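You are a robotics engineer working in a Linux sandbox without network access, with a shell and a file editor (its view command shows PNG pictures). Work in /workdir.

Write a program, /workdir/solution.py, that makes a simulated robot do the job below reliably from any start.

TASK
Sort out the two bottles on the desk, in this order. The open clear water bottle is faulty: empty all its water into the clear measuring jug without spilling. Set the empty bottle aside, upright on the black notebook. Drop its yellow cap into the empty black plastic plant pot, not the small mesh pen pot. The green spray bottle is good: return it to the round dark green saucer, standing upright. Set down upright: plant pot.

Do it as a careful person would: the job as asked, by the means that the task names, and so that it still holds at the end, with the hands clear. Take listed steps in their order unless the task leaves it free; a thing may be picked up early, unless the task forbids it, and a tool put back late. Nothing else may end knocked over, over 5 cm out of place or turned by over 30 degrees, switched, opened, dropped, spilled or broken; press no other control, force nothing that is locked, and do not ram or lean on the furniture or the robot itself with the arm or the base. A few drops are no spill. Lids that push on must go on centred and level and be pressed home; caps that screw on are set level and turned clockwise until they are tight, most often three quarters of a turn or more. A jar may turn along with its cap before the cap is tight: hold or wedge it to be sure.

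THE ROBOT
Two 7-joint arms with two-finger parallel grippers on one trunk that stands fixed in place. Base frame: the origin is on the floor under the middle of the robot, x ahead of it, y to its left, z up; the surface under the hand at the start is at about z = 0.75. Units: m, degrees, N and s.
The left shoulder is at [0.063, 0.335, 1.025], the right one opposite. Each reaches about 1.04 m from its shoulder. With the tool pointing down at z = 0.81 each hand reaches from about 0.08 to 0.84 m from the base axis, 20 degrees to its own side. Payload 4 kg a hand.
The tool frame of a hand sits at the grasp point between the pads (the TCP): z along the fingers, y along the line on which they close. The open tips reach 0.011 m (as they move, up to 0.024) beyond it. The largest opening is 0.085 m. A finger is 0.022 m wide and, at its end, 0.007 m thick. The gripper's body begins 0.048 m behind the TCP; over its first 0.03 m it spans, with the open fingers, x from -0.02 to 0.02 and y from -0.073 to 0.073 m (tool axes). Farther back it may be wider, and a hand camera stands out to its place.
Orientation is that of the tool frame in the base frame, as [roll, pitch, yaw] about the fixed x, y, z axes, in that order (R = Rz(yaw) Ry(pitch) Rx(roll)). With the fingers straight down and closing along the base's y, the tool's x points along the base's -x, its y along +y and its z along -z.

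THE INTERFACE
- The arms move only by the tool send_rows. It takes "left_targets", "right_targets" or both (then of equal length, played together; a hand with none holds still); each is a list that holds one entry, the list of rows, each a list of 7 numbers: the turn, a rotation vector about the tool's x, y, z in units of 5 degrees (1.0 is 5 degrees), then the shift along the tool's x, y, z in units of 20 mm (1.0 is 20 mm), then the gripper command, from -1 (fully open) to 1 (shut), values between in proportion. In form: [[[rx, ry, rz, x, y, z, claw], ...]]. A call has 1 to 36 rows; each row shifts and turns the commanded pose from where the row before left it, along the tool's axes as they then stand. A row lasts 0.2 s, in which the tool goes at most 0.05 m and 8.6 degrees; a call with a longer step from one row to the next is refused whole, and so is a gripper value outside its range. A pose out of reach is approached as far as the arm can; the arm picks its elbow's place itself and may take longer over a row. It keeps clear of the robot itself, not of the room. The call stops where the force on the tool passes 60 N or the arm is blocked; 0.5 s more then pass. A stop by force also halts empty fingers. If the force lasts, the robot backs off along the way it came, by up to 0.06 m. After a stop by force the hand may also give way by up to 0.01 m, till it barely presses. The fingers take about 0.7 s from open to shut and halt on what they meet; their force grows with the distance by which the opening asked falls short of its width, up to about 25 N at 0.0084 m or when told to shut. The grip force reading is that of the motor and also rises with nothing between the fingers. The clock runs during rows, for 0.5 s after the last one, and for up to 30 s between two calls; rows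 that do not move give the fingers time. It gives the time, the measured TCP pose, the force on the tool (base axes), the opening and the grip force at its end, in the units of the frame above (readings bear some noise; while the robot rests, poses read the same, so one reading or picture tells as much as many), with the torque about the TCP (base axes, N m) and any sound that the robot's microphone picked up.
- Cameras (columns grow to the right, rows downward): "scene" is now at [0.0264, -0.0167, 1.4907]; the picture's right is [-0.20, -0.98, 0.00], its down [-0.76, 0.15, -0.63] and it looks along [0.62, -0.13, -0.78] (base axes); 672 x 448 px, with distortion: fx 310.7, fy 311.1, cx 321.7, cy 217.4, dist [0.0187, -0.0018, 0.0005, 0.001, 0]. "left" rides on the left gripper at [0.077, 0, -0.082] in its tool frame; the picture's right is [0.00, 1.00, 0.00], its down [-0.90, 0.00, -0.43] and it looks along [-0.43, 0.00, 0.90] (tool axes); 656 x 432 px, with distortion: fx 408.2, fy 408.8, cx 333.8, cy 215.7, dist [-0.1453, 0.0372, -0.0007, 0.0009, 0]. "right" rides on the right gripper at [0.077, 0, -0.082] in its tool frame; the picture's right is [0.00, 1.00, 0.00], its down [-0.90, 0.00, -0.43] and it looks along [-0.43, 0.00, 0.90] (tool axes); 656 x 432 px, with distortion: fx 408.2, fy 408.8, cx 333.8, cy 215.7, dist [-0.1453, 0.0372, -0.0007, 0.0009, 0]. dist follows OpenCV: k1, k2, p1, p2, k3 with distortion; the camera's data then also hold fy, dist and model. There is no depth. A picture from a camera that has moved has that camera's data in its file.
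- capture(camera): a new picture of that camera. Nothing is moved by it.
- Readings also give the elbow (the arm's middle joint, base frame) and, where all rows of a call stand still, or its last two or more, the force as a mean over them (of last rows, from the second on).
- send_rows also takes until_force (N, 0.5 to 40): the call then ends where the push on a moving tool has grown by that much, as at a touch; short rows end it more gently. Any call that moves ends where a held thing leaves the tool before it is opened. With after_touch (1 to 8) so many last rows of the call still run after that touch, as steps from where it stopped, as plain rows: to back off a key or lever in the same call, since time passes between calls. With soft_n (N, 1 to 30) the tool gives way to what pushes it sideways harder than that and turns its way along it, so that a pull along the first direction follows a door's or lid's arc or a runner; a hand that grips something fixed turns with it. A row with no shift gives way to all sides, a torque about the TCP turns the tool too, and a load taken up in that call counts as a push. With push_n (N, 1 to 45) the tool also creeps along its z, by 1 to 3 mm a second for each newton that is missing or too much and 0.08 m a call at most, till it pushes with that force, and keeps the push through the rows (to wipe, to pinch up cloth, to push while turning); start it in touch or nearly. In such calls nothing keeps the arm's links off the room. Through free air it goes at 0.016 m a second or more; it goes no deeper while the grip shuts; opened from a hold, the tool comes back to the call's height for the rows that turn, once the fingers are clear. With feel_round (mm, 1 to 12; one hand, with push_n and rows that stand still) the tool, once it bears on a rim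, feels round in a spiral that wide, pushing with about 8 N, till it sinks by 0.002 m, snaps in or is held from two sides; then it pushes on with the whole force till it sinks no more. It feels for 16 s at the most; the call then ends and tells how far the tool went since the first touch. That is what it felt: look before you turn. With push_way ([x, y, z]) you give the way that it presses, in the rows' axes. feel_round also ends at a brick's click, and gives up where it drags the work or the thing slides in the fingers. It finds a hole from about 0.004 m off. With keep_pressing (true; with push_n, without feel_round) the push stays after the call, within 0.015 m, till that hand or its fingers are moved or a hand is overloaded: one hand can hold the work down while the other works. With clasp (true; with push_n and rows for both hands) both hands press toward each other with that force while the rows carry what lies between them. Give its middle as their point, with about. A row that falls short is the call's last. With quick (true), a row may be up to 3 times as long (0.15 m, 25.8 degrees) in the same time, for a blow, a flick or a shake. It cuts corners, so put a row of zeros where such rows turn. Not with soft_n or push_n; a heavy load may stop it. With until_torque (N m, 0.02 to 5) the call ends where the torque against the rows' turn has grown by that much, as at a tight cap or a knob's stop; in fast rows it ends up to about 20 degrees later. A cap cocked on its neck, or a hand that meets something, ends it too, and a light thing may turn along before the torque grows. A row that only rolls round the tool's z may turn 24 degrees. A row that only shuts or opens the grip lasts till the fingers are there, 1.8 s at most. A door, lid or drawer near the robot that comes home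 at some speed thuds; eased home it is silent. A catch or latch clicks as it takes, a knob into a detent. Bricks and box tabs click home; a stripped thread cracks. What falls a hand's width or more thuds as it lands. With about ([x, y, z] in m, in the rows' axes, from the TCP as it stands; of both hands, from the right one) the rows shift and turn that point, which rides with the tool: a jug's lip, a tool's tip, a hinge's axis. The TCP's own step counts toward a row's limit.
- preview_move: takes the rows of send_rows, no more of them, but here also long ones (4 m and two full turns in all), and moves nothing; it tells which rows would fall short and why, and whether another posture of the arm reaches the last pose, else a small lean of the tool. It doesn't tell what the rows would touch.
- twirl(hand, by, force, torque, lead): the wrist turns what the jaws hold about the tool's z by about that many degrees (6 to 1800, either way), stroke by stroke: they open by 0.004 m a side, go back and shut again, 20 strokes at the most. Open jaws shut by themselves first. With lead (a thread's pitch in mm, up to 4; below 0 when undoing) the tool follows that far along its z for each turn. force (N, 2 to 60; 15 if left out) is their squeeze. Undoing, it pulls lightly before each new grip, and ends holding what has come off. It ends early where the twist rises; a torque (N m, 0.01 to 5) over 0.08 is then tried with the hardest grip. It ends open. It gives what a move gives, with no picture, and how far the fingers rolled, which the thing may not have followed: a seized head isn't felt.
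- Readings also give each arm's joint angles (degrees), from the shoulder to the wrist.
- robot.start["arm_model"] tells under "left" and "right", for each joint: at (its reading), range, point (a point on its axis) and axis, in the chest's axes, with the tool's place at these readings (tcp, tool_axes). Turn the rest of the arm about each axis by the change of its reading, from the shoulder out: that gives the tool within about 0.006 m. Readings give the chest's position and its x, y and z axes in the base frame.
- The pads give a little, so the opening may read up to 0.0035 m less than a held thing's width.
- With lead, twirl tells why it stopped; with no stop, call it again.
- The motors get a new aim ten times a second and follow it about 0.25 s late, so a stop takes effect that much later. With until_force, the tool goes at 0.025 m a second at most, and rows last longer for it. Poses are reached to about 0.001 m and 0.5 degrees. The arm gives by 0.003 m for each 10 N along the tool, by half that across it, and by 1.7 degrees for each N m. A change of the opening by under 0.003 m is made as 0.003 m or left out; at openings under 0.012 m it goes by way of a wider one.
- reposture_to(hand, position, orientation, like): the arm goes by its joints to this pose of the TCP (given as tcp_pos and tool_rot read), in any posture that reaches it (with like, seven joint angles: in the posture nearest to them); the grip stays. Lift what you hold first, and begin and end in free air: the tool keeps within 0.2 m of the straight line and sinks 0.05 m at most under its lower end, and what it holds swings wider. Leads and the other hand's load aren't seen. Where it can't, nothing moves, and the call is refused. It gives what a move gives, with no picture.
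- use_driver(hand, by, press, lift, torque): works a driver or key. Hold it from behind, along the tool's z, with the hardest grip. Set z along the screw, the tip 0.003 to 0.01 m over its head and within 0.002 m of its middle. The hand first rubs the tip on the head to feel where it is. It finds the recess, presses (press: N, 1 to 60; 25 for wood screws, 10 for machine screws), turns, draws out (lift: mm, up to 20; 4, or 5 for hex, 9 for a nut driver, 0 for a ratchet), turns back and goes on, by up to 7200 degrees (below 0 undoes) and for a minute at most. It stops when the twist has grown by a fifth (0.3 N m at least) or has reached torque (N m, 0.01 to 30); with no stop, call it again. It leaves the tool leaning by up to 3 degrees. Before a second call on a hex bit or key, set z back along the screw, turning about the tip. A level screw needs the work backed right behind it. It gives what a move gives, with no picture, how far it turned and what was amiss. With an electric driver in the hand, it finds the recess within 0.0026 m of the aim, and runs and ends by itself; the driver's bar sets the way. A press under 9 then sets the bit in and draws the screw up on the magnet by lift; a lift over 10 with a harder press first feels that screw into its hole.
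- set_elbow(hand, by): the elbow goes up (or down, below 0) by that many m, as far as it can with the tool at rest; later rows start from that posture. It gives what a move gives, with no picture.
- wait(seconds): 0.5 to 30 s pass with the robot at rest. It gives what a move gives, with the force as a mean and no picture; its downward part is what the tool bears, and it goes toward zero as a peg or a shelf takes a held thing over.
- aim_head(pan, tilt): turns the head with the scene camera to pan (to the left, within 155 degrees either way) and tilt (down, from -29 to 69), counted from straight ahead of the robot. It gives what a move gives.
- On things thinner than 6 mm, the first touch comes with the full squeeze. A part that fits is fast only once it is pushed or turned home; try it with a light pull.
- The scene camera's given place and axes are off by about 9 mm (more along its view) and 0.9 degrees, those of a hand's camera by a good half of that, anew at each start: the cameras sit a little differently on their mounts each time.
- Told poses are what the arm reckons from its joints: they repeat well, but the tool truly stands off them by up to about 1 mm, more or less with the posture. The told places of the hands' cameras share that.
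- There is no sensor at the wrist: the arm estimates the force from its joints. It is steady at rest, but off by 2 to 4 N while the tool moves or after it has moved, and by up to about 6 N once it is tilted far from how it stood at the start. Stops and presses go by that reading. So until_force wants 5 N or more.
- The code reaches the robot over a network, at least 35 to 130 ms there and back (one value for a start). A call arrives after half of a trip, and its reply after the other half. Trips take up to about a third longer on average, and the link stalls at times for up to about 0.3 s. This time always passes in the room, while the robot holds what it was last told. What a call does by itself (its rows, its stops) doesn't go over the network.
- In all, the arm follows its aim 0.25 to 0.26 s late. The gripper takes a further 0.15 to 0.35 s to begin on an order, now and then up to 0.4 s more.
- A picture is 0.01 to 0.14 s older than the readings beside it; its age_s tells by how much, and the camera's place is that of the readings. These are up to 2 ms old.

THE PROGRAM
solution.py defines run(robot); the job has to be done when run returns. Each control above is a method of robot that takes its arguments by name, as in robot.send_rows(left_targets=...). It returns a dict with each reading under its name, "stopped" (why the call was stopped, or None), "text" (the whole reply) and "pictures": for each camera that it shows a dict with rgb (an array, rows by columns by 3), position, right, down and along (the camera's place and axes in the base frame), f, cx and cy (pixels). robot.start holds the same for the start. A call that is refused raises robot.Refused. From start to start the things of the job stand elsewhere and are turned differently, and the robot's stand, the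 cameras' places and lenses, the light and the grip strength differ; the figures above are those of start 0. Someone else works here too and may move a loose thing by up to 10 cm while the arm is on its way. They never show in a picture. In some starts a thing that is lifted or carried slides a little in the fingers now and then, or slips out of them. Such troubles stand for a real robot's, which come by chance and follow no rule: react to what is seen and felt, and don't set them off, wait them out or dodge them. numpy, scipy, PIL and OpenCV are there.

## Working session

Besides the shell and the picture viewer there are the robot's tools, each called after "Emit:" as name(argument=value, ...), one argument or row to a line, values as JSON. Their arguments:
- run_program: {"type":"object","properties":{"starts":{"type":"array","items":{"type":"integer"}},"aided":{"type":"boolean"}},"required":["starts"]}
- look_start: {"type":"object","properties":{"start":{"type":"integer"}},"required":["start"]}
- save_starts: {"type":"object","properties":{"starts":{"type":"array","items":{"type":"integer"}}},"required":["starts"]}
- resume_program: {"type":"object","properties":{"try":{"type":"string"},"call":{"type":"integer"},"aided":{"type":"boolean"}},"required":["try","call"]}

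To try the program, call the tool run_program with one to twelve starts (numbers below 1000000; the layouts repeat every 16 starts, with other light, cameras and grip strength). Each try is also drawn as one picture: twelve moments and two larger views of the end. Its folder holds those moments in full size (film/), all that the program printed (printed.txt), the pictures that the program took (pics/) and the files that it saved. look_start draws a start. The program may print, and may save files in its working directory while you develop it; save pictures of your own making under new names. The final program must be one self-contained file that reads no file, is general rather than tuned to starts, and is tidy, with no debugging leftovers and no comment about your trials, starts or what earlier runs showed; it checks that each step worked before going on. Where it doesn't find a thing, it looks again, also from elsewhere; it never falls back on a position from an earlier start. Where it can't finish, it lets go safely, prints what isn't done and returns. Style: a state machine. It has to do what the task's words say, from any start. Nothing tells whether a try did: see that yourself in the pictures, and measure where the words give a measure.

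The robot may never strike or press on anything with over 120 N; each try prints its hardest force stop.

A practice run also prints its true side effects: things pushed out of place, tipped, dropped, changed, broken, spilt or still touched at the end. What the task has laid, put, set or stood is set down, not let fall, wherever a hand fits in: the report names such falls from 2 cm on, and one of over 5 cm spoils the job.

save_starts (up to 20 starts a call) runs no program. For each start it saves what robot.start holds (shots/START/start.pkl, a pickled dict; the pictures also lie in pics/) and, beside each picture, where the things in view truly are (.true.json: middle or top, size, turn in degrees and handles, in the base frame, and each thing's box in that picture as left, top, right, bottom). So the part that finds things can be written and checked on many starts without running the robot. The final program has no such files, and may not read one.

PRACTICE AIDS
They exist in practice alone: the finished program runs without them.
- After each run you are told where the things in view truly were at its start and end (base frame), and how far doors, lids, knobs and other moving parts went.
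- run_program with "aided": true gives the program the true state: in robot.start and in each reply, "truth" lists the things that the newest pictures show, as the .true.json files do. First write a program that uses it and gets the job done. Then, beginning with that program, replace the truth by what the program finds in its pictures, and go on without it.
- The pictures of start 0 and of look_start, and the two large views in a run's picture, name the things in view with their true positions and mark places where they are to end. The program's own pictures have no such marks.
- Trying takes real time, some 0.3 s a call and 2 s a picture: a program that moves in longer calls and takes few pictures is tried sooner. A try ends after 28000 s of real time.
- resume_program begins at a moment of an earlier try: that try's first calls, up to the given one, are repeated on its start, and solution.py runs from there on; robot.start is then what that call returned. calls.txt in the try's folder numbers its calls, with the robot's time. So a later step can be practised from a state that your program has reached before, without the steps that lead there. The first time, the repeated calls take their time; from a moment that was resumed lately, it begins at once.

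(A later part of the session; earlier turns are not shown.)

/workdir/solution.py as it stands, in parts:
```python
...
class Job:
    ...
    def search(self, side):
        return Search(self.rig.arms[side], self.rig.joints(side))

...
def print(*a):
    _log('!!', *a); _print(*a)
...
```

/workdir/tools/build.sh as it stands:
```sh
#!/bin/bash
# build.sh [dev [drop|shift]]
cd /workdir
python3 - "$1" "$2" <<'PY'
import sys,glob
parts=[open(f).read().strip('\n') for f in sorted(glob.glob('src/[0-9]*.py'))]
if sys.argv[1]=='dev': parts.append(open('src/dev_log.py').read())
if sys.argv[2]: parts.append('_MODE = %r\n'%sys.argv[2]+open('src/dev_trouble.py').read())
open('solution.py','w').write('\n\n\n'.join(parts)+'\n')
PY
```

```bash
cd /workdir && cat src/40_vision.py
```

```text
# ---------------------------------------------------------------- how things look

def lathe(*profile, sides=16):
    """The corners of a round body from its rings: height and radius, or half widths along x and y."""
    circle = heading(np.arange(sides) * 360 / sides)
    return np.vstack([circle * (ring[1], ring[-1], 0) + ring[0] * UP for ring in profile])


def block(xs, ys, zs):
    return np.array(list(product(xs, ys, zs)), float)


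@dataclass
class Part:
    """A convex piece of a thing, and the tones in one of which it stands out, each with a telling contrast."""
    tones: dict
    corners: np.ndarray
    weight: float = 1.0
    solid: float = 0.5          # its filling's share of the score; the rest is its outline's
    line: bool = False          # its outline is a thin line instead of a step
    screens: bool = False       # it may hide the thing's other parts


@dataclass
class Look:
    """A thing's parts, the bulkiest first, and the score from which it counts as seen."""
    parts: list
    enough: float
    yaws: tuple = (0,)
    lies: tuple = ()            # how it may lie once fallen over: the height of its axis, tilt and roll
    bulk: int = 1               # so many of its parts look much the same at any yaw


LOOKS = {
    "pot": Look([Part({"black": 0.5}, lathe((0, 0.048), (POT_HEIGHT, POT_RADIUS)))], 0.55),
    "notebook": Look([Part({"grey": 0.5}, block((-1, 1), (-1, 1), (0, 1)) * (*NOTEBOOK_HALF, NOTEBOOK_HEIGHT))],
                     0.5, range(0, 180, 15)),
    "saucer": Look([Part({"moss": 0.5}, lathe((0, 0.085), (SAUCER_HEIGHT, SAUCER_RADIUS), sides=24))], 0.55),
    "mug": Look([Part({"blue": 0.5}, lathe((0, 0.038), (0.085, 0.039)))], 0.5),
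    "tambourine": Look([Part({"white": 0.5}, lathe((0.045, 0.098), (0.048, 0.098), sides=24))], 0.65),
    "sprayer": Look([Part({"green": 0.5}, lathe((0, 0.036, 0.022), (0.015, 0.04, 0.025), (0.08, 0.04, 0.025),
                                                (0.135, 0.015))),
                     Part({"white": 0.5}, np.vstack([block((-0.045, 0.02), (-0.012, 0.012), (0.224,)),
                                                     block((-0.045, 0.039), (-0.012, 0.012), (0.197,))]), screens=True),
                     Part({"orange": 0.5}, lathe((0.162, 0.0155), (0.181, 0.0155), sides=12), 0.4),
                     Part({"orange": 0.5}, block((-0.059, -0.046), (-0.008, 0.008), (0.203, 0.219)), 0.5),
                     Part({"orange": 0.5}, block((-0.044, -0.034), (-0.006, 0.006), (0.16, 0.192)), 0.3)],
                    0.45, range(0, 360, 20), ((0.027, 93, 90), (0.027, 93, -90), (0.043, 85, 180))),
    "bottle": Look([Part({"cool": 0.1, "label": 0.35}, lathe((0.06, 0.0325), (0.113, 0.0325)), 1.0, 0.3),
                    Part({"verdure": 0.08, "yellow": 0.25}, lathe((0.195, 0.016), (0.2, 0.016)), 1.3, 0.1),
                    Part({"verdure": 0.03}, lathe((0.112, 0.0325), sides=24), 0.45, 0, line=True),
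                    Part({"verdure": 0.03}, lathe((0.061, 0.0325), sides=24), 0.25, 0, line=True)],
                   0.6, lies=((BOTTLE_RADIUS, 90, 0),)),
    "jug": Look([Part({"glass": 0.14, "verdure": 0.02}, lathe((0, 0.049), (JUG_HEIGHT, JUG_RADIUS), sides=24), 1, 0.1),
                 Part({"glass": 0.16}, lathe((0.003, 0.049), sides=24), 0.8, 0.1),
                 Part({"glass": 0.05}, lathe((JUG_HEIGHT, JUG_RADIUS), sides=24), 1.0, 0, line=True),
                 Part({"glass": 0.14, "verdure": 0.02}, block((0.092, 0.1), (-0.008, 0.008), (0.035, 0.118)), 0.7, 0.3),
                 Part({"glass": 0.14}, block((0.06, 0.096), (-0.008, 0.008), (0.124, 0.133)), 0.4, 0.3)],
                0.5, range(0, 360, 12), bulk=3),
    "cap": Look([Part({"yellow": 0.5}, lathe((0, CAP_RADIUS), (CAP_HEIGHT, CAP_RADIUS - 0.001)))], 0.62),
}
MEMORY_STICK = Look([Part({"yellow": 0.5}, block((-0.02, 0.02), (-0.0095, 0.0095), (0, 0.008)))],
                    0.5, range(0, 180, 20))
TAKEN_RADII = {"pot": 0.065, "mug": 0.055, "tambourine": 0.115, "sprayer": 0.04, "bottle": 0.045, "jug": 0.06}
BALL = lathe((-0.9, 0.45), (0, 1.05), (0.9, 0.45), sides=6)


def hand_bodies(gap):
    """The gripper as convex bodies in the tool frame: the fingers, then the wrist and the camera."""
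    tip, half = fingertip(gap), gap / 2
    pad = block((-0.011, 0.011), (half, half + 0.008), (tip - 0.0375, tip))
    finger = np.vstack([block((-0.008, 0.008), (half, half + 0.014), (tip - 0.012,)),
                        block((-0.018, 0.018), (half - 0.004, half + 0.028), (tip - 0.062,)),
                        block((-0.018, 0.018), (0.005, 0.05 + gap / 6), (-0.08,))])
    return [pad, pad * (1, -1, 1), finger, finger * (1, -1, 1),
            lathe((-0.055, 0.02, 0.04), (-0.1, 0.045), (-0.25, 0.045), sides=8),
            block((0.04, 0.1), (-0.03, 0.03), (-0.17, -0.085))]


def robot_bodies(rig, camera):
    """What of the robot may stand in that camera's way."""
    bodies = []
    for side in OTHER:
        position, axes = rig.pose(side)
        bodies += [position + body @ axes.T for body in hand_bodies(rig.gap(side))[:4 if side == camera else None]]
        if side != camera:
            joints = rig.arms[side].forward(rig.joints(side)[None])[2][0]
            ends = [*joints[1::2], position - 0.2 * axes[:, 2]]
            bodies += [np.vstack([start + 0.05 * BALL, end + 0.05 * BALL]) for start, end in zip(ends, ends[1:])]
    return bodies


# ---------------------------------------------------------------- seeing

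COARSE, FINE = 0.008, 0.002     # how far off an outline may be at the start and the end of a search


def ramp(value, zero, one):
    return np.clip((value - zero) / (one - zero), 0, 1)


def desk_grid(step, area):
    x, y = np.meshgrid(*(np.arange(low, high, step) for low, high in area.T))
    return np.column_stack([x.ravel(), y.ravel(), np.full(x.size, DESK)])


class View:
    """A picture split into tones, with its camera and with what stands in its way."""

    DIRECTIONS = heading(np.arange(24) * 15.0 + 4)[:, :2]
    SPOTS = 40

    def __init__(self, picture, robot=()):
        self.position = np.array(picture["position"], float)
        self.axes = np.array([picture["right"], picture["down"], picture["along"]], float).T
        self.focal = np.array([picture["f"], picture.get("fy", picture["f"])])
        self.centre = np.array([picture["cx"], picture["cy"]])
        self.lens = picture.get("dist", [0.0] * 5)
        self.robot = list(robot)
        self.cover = np.empty(picture["rgb"].shape[:2], np.float32)     # the depth of what is in the way
        self.hide([])
        self.tones = self._tones(picture["rgb"])

    def remounted(self, error):
        """The view with its camera shifted and turned, both in its own axes."""
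        view = copy(self)
        view.position = self.position + self.axes @ error[:3]
        view.axes = self.axes @ Rotation.from_rotvec(error[3:], degrees=True).as_matrix()
        return view

    def project(self, points):
        """The pixels and depths of points."""
        local = (points - self.position) @ self.axes
        depth = np.maximum(local[..., 2], 1e-3)
        x, y = local[..., 0] / depth, local[..., 1] / depth
        k1, k2, p1, p2, k3 = self.lens
        square = np.minimum(x * x + y * y, 2.0)
        swell = 1 + square * (k1 + square * (k2 + square * k3)) + 2 * (p1 * y + p2 * x)
        return np.stack([x * swell + p2 * square, y * swell + p1 * square], axis=-1) * self.focal + self.centre, depth

    def _tones(self, rgb):
        """How much each pixel is of each tone, judged against the desk's wood."""
        red, green, blue = cv2.split(np.log(cv2.GaussianBlur(rgb.astype(np.float32), (0, 0), 0.7) + 4))
        red, blue = red - green, blue - green
        warmth = 0.57 * (red - 0.08) - 0.82 * (blue + 0.19)         # from neutral toward wood
        verdure = -0.82 * (red - 0.08) - 0.57 * (blue + 0.19)       # from both toward green
        pixels = self.project(desk_grid(0.01, DESK_AREA + [[0.08, 0.1], [-0.1, 0]]))[0]
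        wood = np.hstack([self._sample(channel, pixels[:, None]) for channel in (warmth, verdure, green)])
        wood = wood[(np.abs(wood - (0.33, 0, 4.45)) < (0.23, 0.12, 0.6)).all(axis=1)]
        wood = (np.median(wood, axis=0) if len(wood) > 20 else np.array([0.3, 0.0, 4.48])).tolist()
        light, verdure = green - wood[2], verdure - wood[1]
        pale = ramp(cv2.GaussianBlur(warmth, (0, 0), 0.8), wood[0], -0.03)
        limits = {"yellow": [ramp(0.4 * light - blue, 0.65, 1.0), ramp(light, -0.5, -0.2),
                             ramp(red, 0.5, 0.38), ramp(red, -0.15, 0)],
                  "orange": [ramp(blue, -0.75, -1.15), ramp(red, 0.33, 0.48)],
                  "green": [ramp(red, 0.0, -0.3), ramp(blue, -0.2, -0.4), ramp(light, -1.0, -0.7)],
                  "white": [ramp(light, 0.15, 0.45), ramp(blue, -0.52, -0.36)],
                  "label": [ramp(light + 0.6 * pale, 0.15, 0.85), ramp(pale, 0.0, 0.4)],
                  "blue": [ramp(blue, 0.0, 0.25), ramp(red, -0.1, -0.3)],
                  "black": [ramp(light, -0.35, -0.8), ramp(warmth - wood[0], 0.12, -0.05), ramp(verdure, 0.28, 0.18)],
                  "moss": [ramp(verdure, 0.07, 0.2), ramp(light, 0.25, 0), ramp(red, -0.5, -0.3), ramp(blue, 0, -0.1)],
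                  "grey": [ramp(pale, 0.25, 0.75), ramp(light, 0.6, 0.35), ramp(light, -1.1, -0.8),
                           ramp(np.abs(verdure), 0.2, 0.1)]}
        tones = {name: np.min(each, axis=0) for name, each in limits.items()}
        tones["label"] = np.maximum(tones["label"], 0.6 * tones["green"])
        tones["cool"] = -red
        tones["verdure"] = cv2.GaussianBlur(verdure, (0, 0), 0.7)
        tones["glass"] = cv2.GaussianBlur(0.25 * light - 3 * warmth, (0, 0), 0.6)
        tones["metal"] = light - 1.5 * warmth
        return tones

    @staticmethod
    def _sample(image, pixels, smoothing=cv2.INTER_LINEAR):
        """The image's values at the pixels, and zero outside it."""
        grid = np.clip(pixels, -9, 9999).astype(np.float32).reshape(len(pixels), -1, 2)
        return cv2.remap(image, grid, None, smoothing, borderMode=cv2.BORDER_CONSTANT).reshape(pixels.shape[:-1])

    def tone_at(self, tone, points):
        return self._sample(self.tones[tone], self.project(points)[0][:, None])[:, 0]

    def hide(self, bodies):
        """Marks as hidden just what lies behind the robot or these convex bodies."""
        self.cover = np.full_like(self.cover, np.inf)
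        for pixels, depth in sorted(map(self.project, self.robot + bodies), key=lambda body: -body[1].mean()):
            if (depth > 0.02).sum() > 2:
                hull = cv2.convexHull(pixels[depth > 0.02].astype(np.int32))
                cv2.fillConvexPoly(self.cover, hull, float(depth.mean()))

    def _outline(self, pixels):
        """Evenly spaced spots on the hull of each set of pixels, and the outward normals there."""
        corners = np.take_along_axis(pixels, (pixels @ self.DIRECTIONS.T).argmax(axis=1)[..., None], axis=1)
        edges = np.roll(corners, -1, axis=1) - corners
        lengths = np.linalg.norm(edges, axis=2) + 1e-9
        ends = np.cumsum(lengths, axis=1)
        marks = ends[:, -1:] * (np.arange(self.SPOTS) + 0.5) / self.SPOTS
        pick = np.arange(len(pixels))[:, None], (ends[:, None] < marks[..., None]).sum(axis=2)
        along = edges[pick] / lengths[pick][..., None]
        return corners[pick] + along * (marks - ends[pick] + lengths[pick])[..., None], along[..., ::-1] * (1, -1)

    def _match(self, part, pixels, depths, screens, slack):
        """For each pose of a part, how well the picture bears it out and how much of it is in sight."""
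        depth = depths.mean(axis=1, keepdims=True)
        spots, normals = self._outline(pixels)
        spokes = spots - spots.mean(axis=1, keepdims=True)
        step = normals * np.maximum(1.8, slack * self.focal[0] / depth)[..., None]
        within = spots - spokes * np.resize((0.15, 0.55, 0.3, 0.8), self.SPOTS)[:, None]
        places = np.stack([spots, spots - step, spots + step, within, spots + 0.2 * spokes + 2 * step], axis=1)
        seen = (self._sample(self.cover, places[:, 2:4], cv2.INTER_NEAREST) > depth[..., None]).all(axis=1)
        seen &= depths.min(axis=1, keepdims=True) > 0.02
        for screen, screen_depths in screens:
            inside = (spots @ self.DIRECTIONS.T < (screen @ self.DIRECTIONS.T).max(axis=1, keepdims=True)).all(axis=2)
            seen &= ~(inside & (screen_depths.mean(axis=1, keepdims=True) < depth))
        evidence = []
        for tone, contrast in part.tones.items():
            on, inner, outer, filling, halo = np.moveaxis(self._sample(self.tones[tone], places), 1, 0) / contrast
            changes = np.array([on - (inner + outer) / 2 if part.line else inner - outer, (filling - halo) / 2])
            changes = np.clip(changes, -1, 1) * np.interp(np.abs(changes), (4, 8), (1, 0.2))    # glaring ones are alien
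            evidence.append((1 - part.solid, part.solid) @ (changes * seen).mean(axis=2))
        return np.max(evidence, axis=0), seen.mean(axis=1)

    def match(self, parts, feet, axes, slack):
        """The same for a whole thing, by its parts' weights."""
        shapes = [self.project(feet[:, None] + part.corners @ np.swapaxes(axes, 1, 2)) for part in parts]
        results = [self._match(part, *shape, [screen for other, screen in zip(parts, shapes)
                                              if other.screens and other is not part], slack)
                   for part, shape in zip(parts, shapes)]
        return np.average(results, axis=0, weights=[part.weight for part in parts])


def likeness(parts, views, feet, axes, slack):
    """How well the views show a thing at each pose, about 1 at best; glimpses and far views count for less."""
    evidence, seen = np.stack([view.match(parts, feet, axes, slack) for view in views], axis=1)
    nearness = np.array([1 / (0.05 + ((feet - view.position) ** 2).sum(axis=1)) for view in views])
    mean = (nearness * evidence).sum(axis=0) / ((nearness * seen).sum(axis=0) + 0.4)
    return mean * 1.35 * seen.sum(axis=0) / (seen.sum(axis=0) + 0.3)


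def climb(rate, guesses, spread, rounds=12, brood=192):
    """The best-rated parameters near the guesses: ever fewer of them breed ever closer variations."""
    random = np.random.default_rng(0)
    scores = rate(guesses, COARSE)
    for number in range(rounds):
        best = np.argsort(-scores)[:max(1, 32 >> number // 2)]
        changes = random.normal(size=(len(best), brood // len(best), len(spread))) * spread * 0.8 ** number
        young = np.concatenate([guesses[best, None], guesses[best, None] + changes], axis=1)
        rated = rate(young.reshape(-1, len(spread)), max(FINE, COARSE * 0.8 ** number)).reshape(young.shape[:2])
        guesses, scores = young[np.arange(len(best)), rated.argmax(axis=1)], rated.max(axis=1)
    return guesses[scores.argmax()], float(scores.max())


def fit(look, views, area, support, lie=None, leanings=()):
    """The pose in the area at which the views show a thing best, and its score.

    Leanings are discs (centre, radius) with what it adds to the score, or takes from it, to be there.
    A guess is the middle of the bulkiest part over its support, and yaw, tilt and roll.
    """
    middle = look.parts[0].corners[:, 2].mean()
    height, tilt, roll = lie or (middle, 0, 0)

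    def poses(guesses):
        axes = Rotation.from_euler("ZYZ", guesses[:, 3:], degrees=True).as_matrix()
        return guesses[:, :3] + support(guesses[:, :3])[:, None] * UP - middle * axes[:, :, 2], axes

    def rate(guesses, slack, parts=look.parts):
        score = likeness(parts, views, *poses(guesses), slack)
        for centre, radius, bonus in leanings:
            score += bonus * (np.linalg.norm(guesses[:, :2] - centre[:2], axis=1) < radius)
        return score - 0.02 * (np.abs(guesses[:, 2] - height) / 0.01 + np.abs(guesses[:, 4] - tilt) / 6)

    guesses = desk_grid(0.012, area)[:, :2]
    guesses = np.hstack([guesses, np.tile((height, 0, tilt, roll), (len(guesses), 1))])
    yaws = range(0, 360, 15) if lie else look.yaws
    if len(yaws) > 1:
        best = guesses[np.argsort(-rate(guesses, COARSE, look.parts[:look.bulk]))[:50]]
        guesses = np.vstack([best + (0, 0, 0, yaw, 0, 0) for yaw in yaws])
    spread = (0.005, 0.005, 0.003, 5, 2, 6) if lie else (0.005, 0.005, 0, 10, 0, 0)
    guess, score = climb(rate, guesses, np.array(spread), rounds=14 if lie else 12)
    return Thing(*(each[0] for each in poses(guess[None]))), score


def around(point, reach):
    return np.array([point[:2] - reach, point[:2] + reach])


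def level(height):
    """A support that is the same everywhere."""
    return lambda points: np.full(len(points), height)


CAMERAS = ("scene", "left", "right")
MOUNT_ERRORS = np.array([[0.007] * 3 + [0.7] * 3, [0.004] * 3 + [0.4] * 3, [0.004] * 3 + [0.4] * 3])


class Eyes:
    """Takes pictures and keeps track of where the things are."""

    def __init__(self, rig):
        self.rig = rig
        self.things = {}
        self.hunch = None           # the likeliest place of the last thing that was not found
        self.mounts = None          # how each camera truly sits
        self.first_views = [self._as_told(camera, rig.robot.start["pictures"][camera]) for camera in CAMERAS]

    def _as_told(self, camera, picture):
        pads = [] if camera == "scene" else self._pads(View(picture), self.rig.pose(camera), self.rig.gap(camera))
        return camera, View(picture, robot_bodies(self.rig, camera)), pads

    @staticmethod
    def _pads(view, pose, gap):
        """Where the light edges of a hand's open pads are, and where its own camera shows them."""
        position, axes = pose
        edge = block((0.011,), (gap / 2 + 0.0003, gap / 2 + 0.006), (-0.0265, 0.011))
        parts = [Part({"metal": 0.4}, edge * (1, sign, 1), solid=0) for sign in (1, -1)]

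        def rate(shifts, slack):
            return likeness(parts, [view], position + shifts, np.tile(axes, (len(shifts), 1, 1)), slack / 5)

        shift, score = climb(rate, np.random.default_rng(0).normal(0, 0.0045, (1500, 3)), np.full(3, 0.0012), rounds=14)
        points = [position + axes @ part.corners.mean(axis=0) for part in parts]
        return [(point, view.project(point + shift)[0]) for point in points if score > 0.7]

    def _gauge(self, told):
        """Measures how the cameras sit, by the pads and by plain things that several pictures show."""
        sightings = [(camera, view, -1, *pad) for camera, view, pads in told for pad in pads]
        landmarks = [LOOKS[name] for name in ("pot", "notebook", "saucer", "mug", "tambourine", "sprayer")]
        for number, look in enumerate(landmarks):
            rough, middle = fit(look, [told[0][1]], DESK_AREA, level(DESK))[0], look.parts[0].corners[:, 2].mean()
            for camera, view, _ in told:
                thing, _ = fit(look, [view], around(rough.foot, 0.04), level(DESK))
                evidence, seen = view.match(look.parts, thing.foot[None], thing.axes[None], FINE)[:, 0]
                if seen > 0.7 and evidence > 0.58 * seen:
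                    sightings.append((camera, view, number, rough.at(middle), view.project(thing.at(middle))[0]))

        def mounts(unknowns):
            return dict(zip(CAMERAS, unknowns[:18].reshape(3, 6) * MOUNT_ERRORS))

        def misfit(unknowns):
            errors, shifts = mounts(unknowns), np.pad(0.05 * unknowns[18:].reshape(-1, 2), (0, 1))
            misses = [(view.remounted(errors[camera]).project(point + shifts[number])[0] - pixel) / 1.2
                      for camera, view, number, point, pixel in sightings]
            return np.concatenate([unknowns, *misses])

        self.mounts = mounts(least_squares(misfit, np.zeros(18 + 2 * len(landmarks)), loss="soft_l1").x)

    def view(self, camera):
        return View(self.rig.picture(camera), robot_bodies(self.rig, camera)).remounted(self.mounts[camera])

    def all_views(self):
        """A view from each camera; the first time, the cameras are gauged as well."""
        if self.mounts:
            return [self.view(camera) for camera in CAMERAS]
        told = [self._as_told(camera, self.rig.picture(camera)) for camera in CAMERAS]
        self._gauge(told + self.first_views)
        return [view.remounted(self.mounts[camera]) for camera, view, _ in told]

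    def support(self, points):
        """The level of what lies under each point."""
        levels = np.full(len(points), DESK)
        if "notebook" in self.things:
            local = (points - self.things["notebook"].foot) @ self.things["notebook"].axes
            levels[(np.abs(local[:, :2]) < NOTEBOOK_HALF).all(axis=1)] += NOTEBOOK_HEIGHT
        if "saucer" in self.things:
            levels[np.linalg.norm((points - self.things["saucer"].foot)[:, :2], axis=1) < SAUCER_RADIUS] += SAUCER_FLOOR
        return levels

    def _taken_places(self, name):
        guests = ("bottle", "sprayer") if name in ("notebook", "saucer") else ()
        return [(thing.at(0.06), TAKEN_RADII[other], -0.5) for other, thing in self.things.items()
                if other in TAKEN_RADII and other not in (name, *guests) and thing.foot[2] < CLUTTER_TOP]

    def _hide_others(self, views, *names):
        bodies = [thing.foot + part.corners @ thing.axes.T for name, thing in self.things.items()
                  if name in ("pot", "mug", "sprayer", "bottle") and name not in names for part in LOOKS[name].parts]
        for view in views:
            view.hide(bodies)

    def find(self, name, views, reach=None):
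        """Looks for a thing within reach of its last place, or anywhere, and notes where it is."""
        look, last = LOOKS[name], self.things.get(name)
        area = around(last.at(0.08), reach) if reach else DESK_AREA
        support = self.support if name in ("bottle", "cap", "sprayer") else level(DESK)
        leanings = self._taken_places(name) + ([(last.at(0.08), 0.02, 0.12)] if last else [])
        self._hide_others(views, name)
        thing, score = fit(look, views, area, support, leanings=leanings)
        if name == "cap" and fit(MEMORY_STICK, views, around(thing.foot, 0.02), support)[1] > score:
            for view in views:
                view.hide([thing.foot + 0.035 * BALL + 0.02 * UP])
            thing, score = fit(look, views, area, support, leanings=leanings)
        if score < look.enough + 0.15 or last and not last.upright:
            fallen = [fit(look, views, area, level(DESK), lie, leanings) for lie in look.lies]
            thing, score = max([(thing, score + 0.05), *fallen], key=lambda each: each[1])
            score -= 0.05
        if score < look.enough:
            self.hunch = thing.at(0.03)
            return None
        self.things[name] = thing
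        return thing

    def has_moved(self, name, views):
        """Whether the views clearly show a standing thing away from its place."""
        look, last = LOOKS[name], self.things[name]
        self._hide_others(views, name)
        thing, score = fit(look, views, around(last.foot, MOVED), level(last.foot[2]),
                           leanings=[*self._taken_places(name), (last.foot, 0.025, 0.25)])
        return score > look.enough and apart(thing.foot, last.foot) > 0.03

    def cap_in_pot(self, view):
        pot = self.things["pot"]
        self._hide_others([view], "pot")
        cap, score = fit(LOOKS["cap"], [view], around(pot.foot, 0.04), level(pot.foot[2] + POT_FLOOR))
        return score > 0.45 and apart(cap.foot, pot.foot) < 0.048

    def water_came(self, before, after):
        """Whether the jug's floor, unlike the desk round it, has changed between two like views."""
        foot = self.things["jug"].at(0.01)
        floor, desk = (foot + lathe(*((0, radius) for radius in radii), sides=36)
                       for radii in ((0.015, 0.025, 0.035, 0.045), (0.08, 0.09, 0.1)))
        floor, desk = (after.tone_at("glass", points) - before.tone_at("glass", points) for points in (floor, desk))
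        return np.abs(floor - np.median(desk)).mean() > 0.09

    def as_held(self, hold, pose, views):
        """The hold after any slide or pivot between the pads that the views show."""
        position, axes = pose

        def holds(guesses):
            pivot = Rotation.from_rotvec(guesses[:, 2:] * (0, 1, 0), degrees=True).as_matrix()
            return pivot @ hold.foot + guesses[:, :2] @ np.eye(3)[::2], pivot @ hold.axes

        def rate(guesses, slack):
            feet, turned = holds(guesses)
            return (likeness(LOOKS[hold.name].parts, views, position + feet @ axes.T, axes @ turned, slack)
                    - np.abs(guesses) @ (1.5, 1.5, 0.003))

        self._hide_others(views, hold.name)
        unchanged = climb(rate, np.zeros((1, 3)), np.array([0.001, 0.001, 0.5]), rounds=8)[1]
        guesses = block(np.linspace(-0.03, 0.03, 13), np.linspace(-0.03, 0.03, 13), np.linspace(-30, 30, 13))
        guess, score = climb(rate, guesses, np.array([0.003, 0.003, 2]))
        if score < max(0.5, unchanged + 0.15):
            return hold
        foot, turned = (each[0] for each in holds(guess[None]))
        return replace(hold, foot=foot, axes=turned)
```

```bash
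cd /workdir && awk 'length > 120 {print FILENAME": "FNR}' src/[0-9]*.py; tools/build.sh && python3 - <<'E'
import ast,re,collections
s=open('solution.py').read()
t=ast.parse(s)
names=collections.Counter(re.findall(r'[A-Za-z_][A-Za-z_0-9]*',s))
defs=set()
for n in ast.walk(t):
    if isinstance(n,(ast.FunctionDef,ast.ClassDef)): defs.add(n.name)
    if isinstance(n,ast.Name) and isinstance(n.ctx,ast.Store): defs.add(n.id)
    if isinstance(n,ast.alias): defs.add(n.asname or n.name)
    if isinstance(n,ast.Attribute) and isinstance(n.ctx,ast.Store): defs.add(n.attr)
    if isinstance(n,ast.arg): defs.add(n.arg)
print([d for d in defs if names[d]<2])
print(len(s.splitlines()))
print([l for l in s.splitlines() if re.search(r'open\(|truth|pickle|start \d|trial',l)])
E
python3 -m pyflakes solution.py 2>&1 | head; cp solution.py old/solution_final_candidate_1.py
```

```text
[]
1541
[]
python3.13: No module named pyflakes
```

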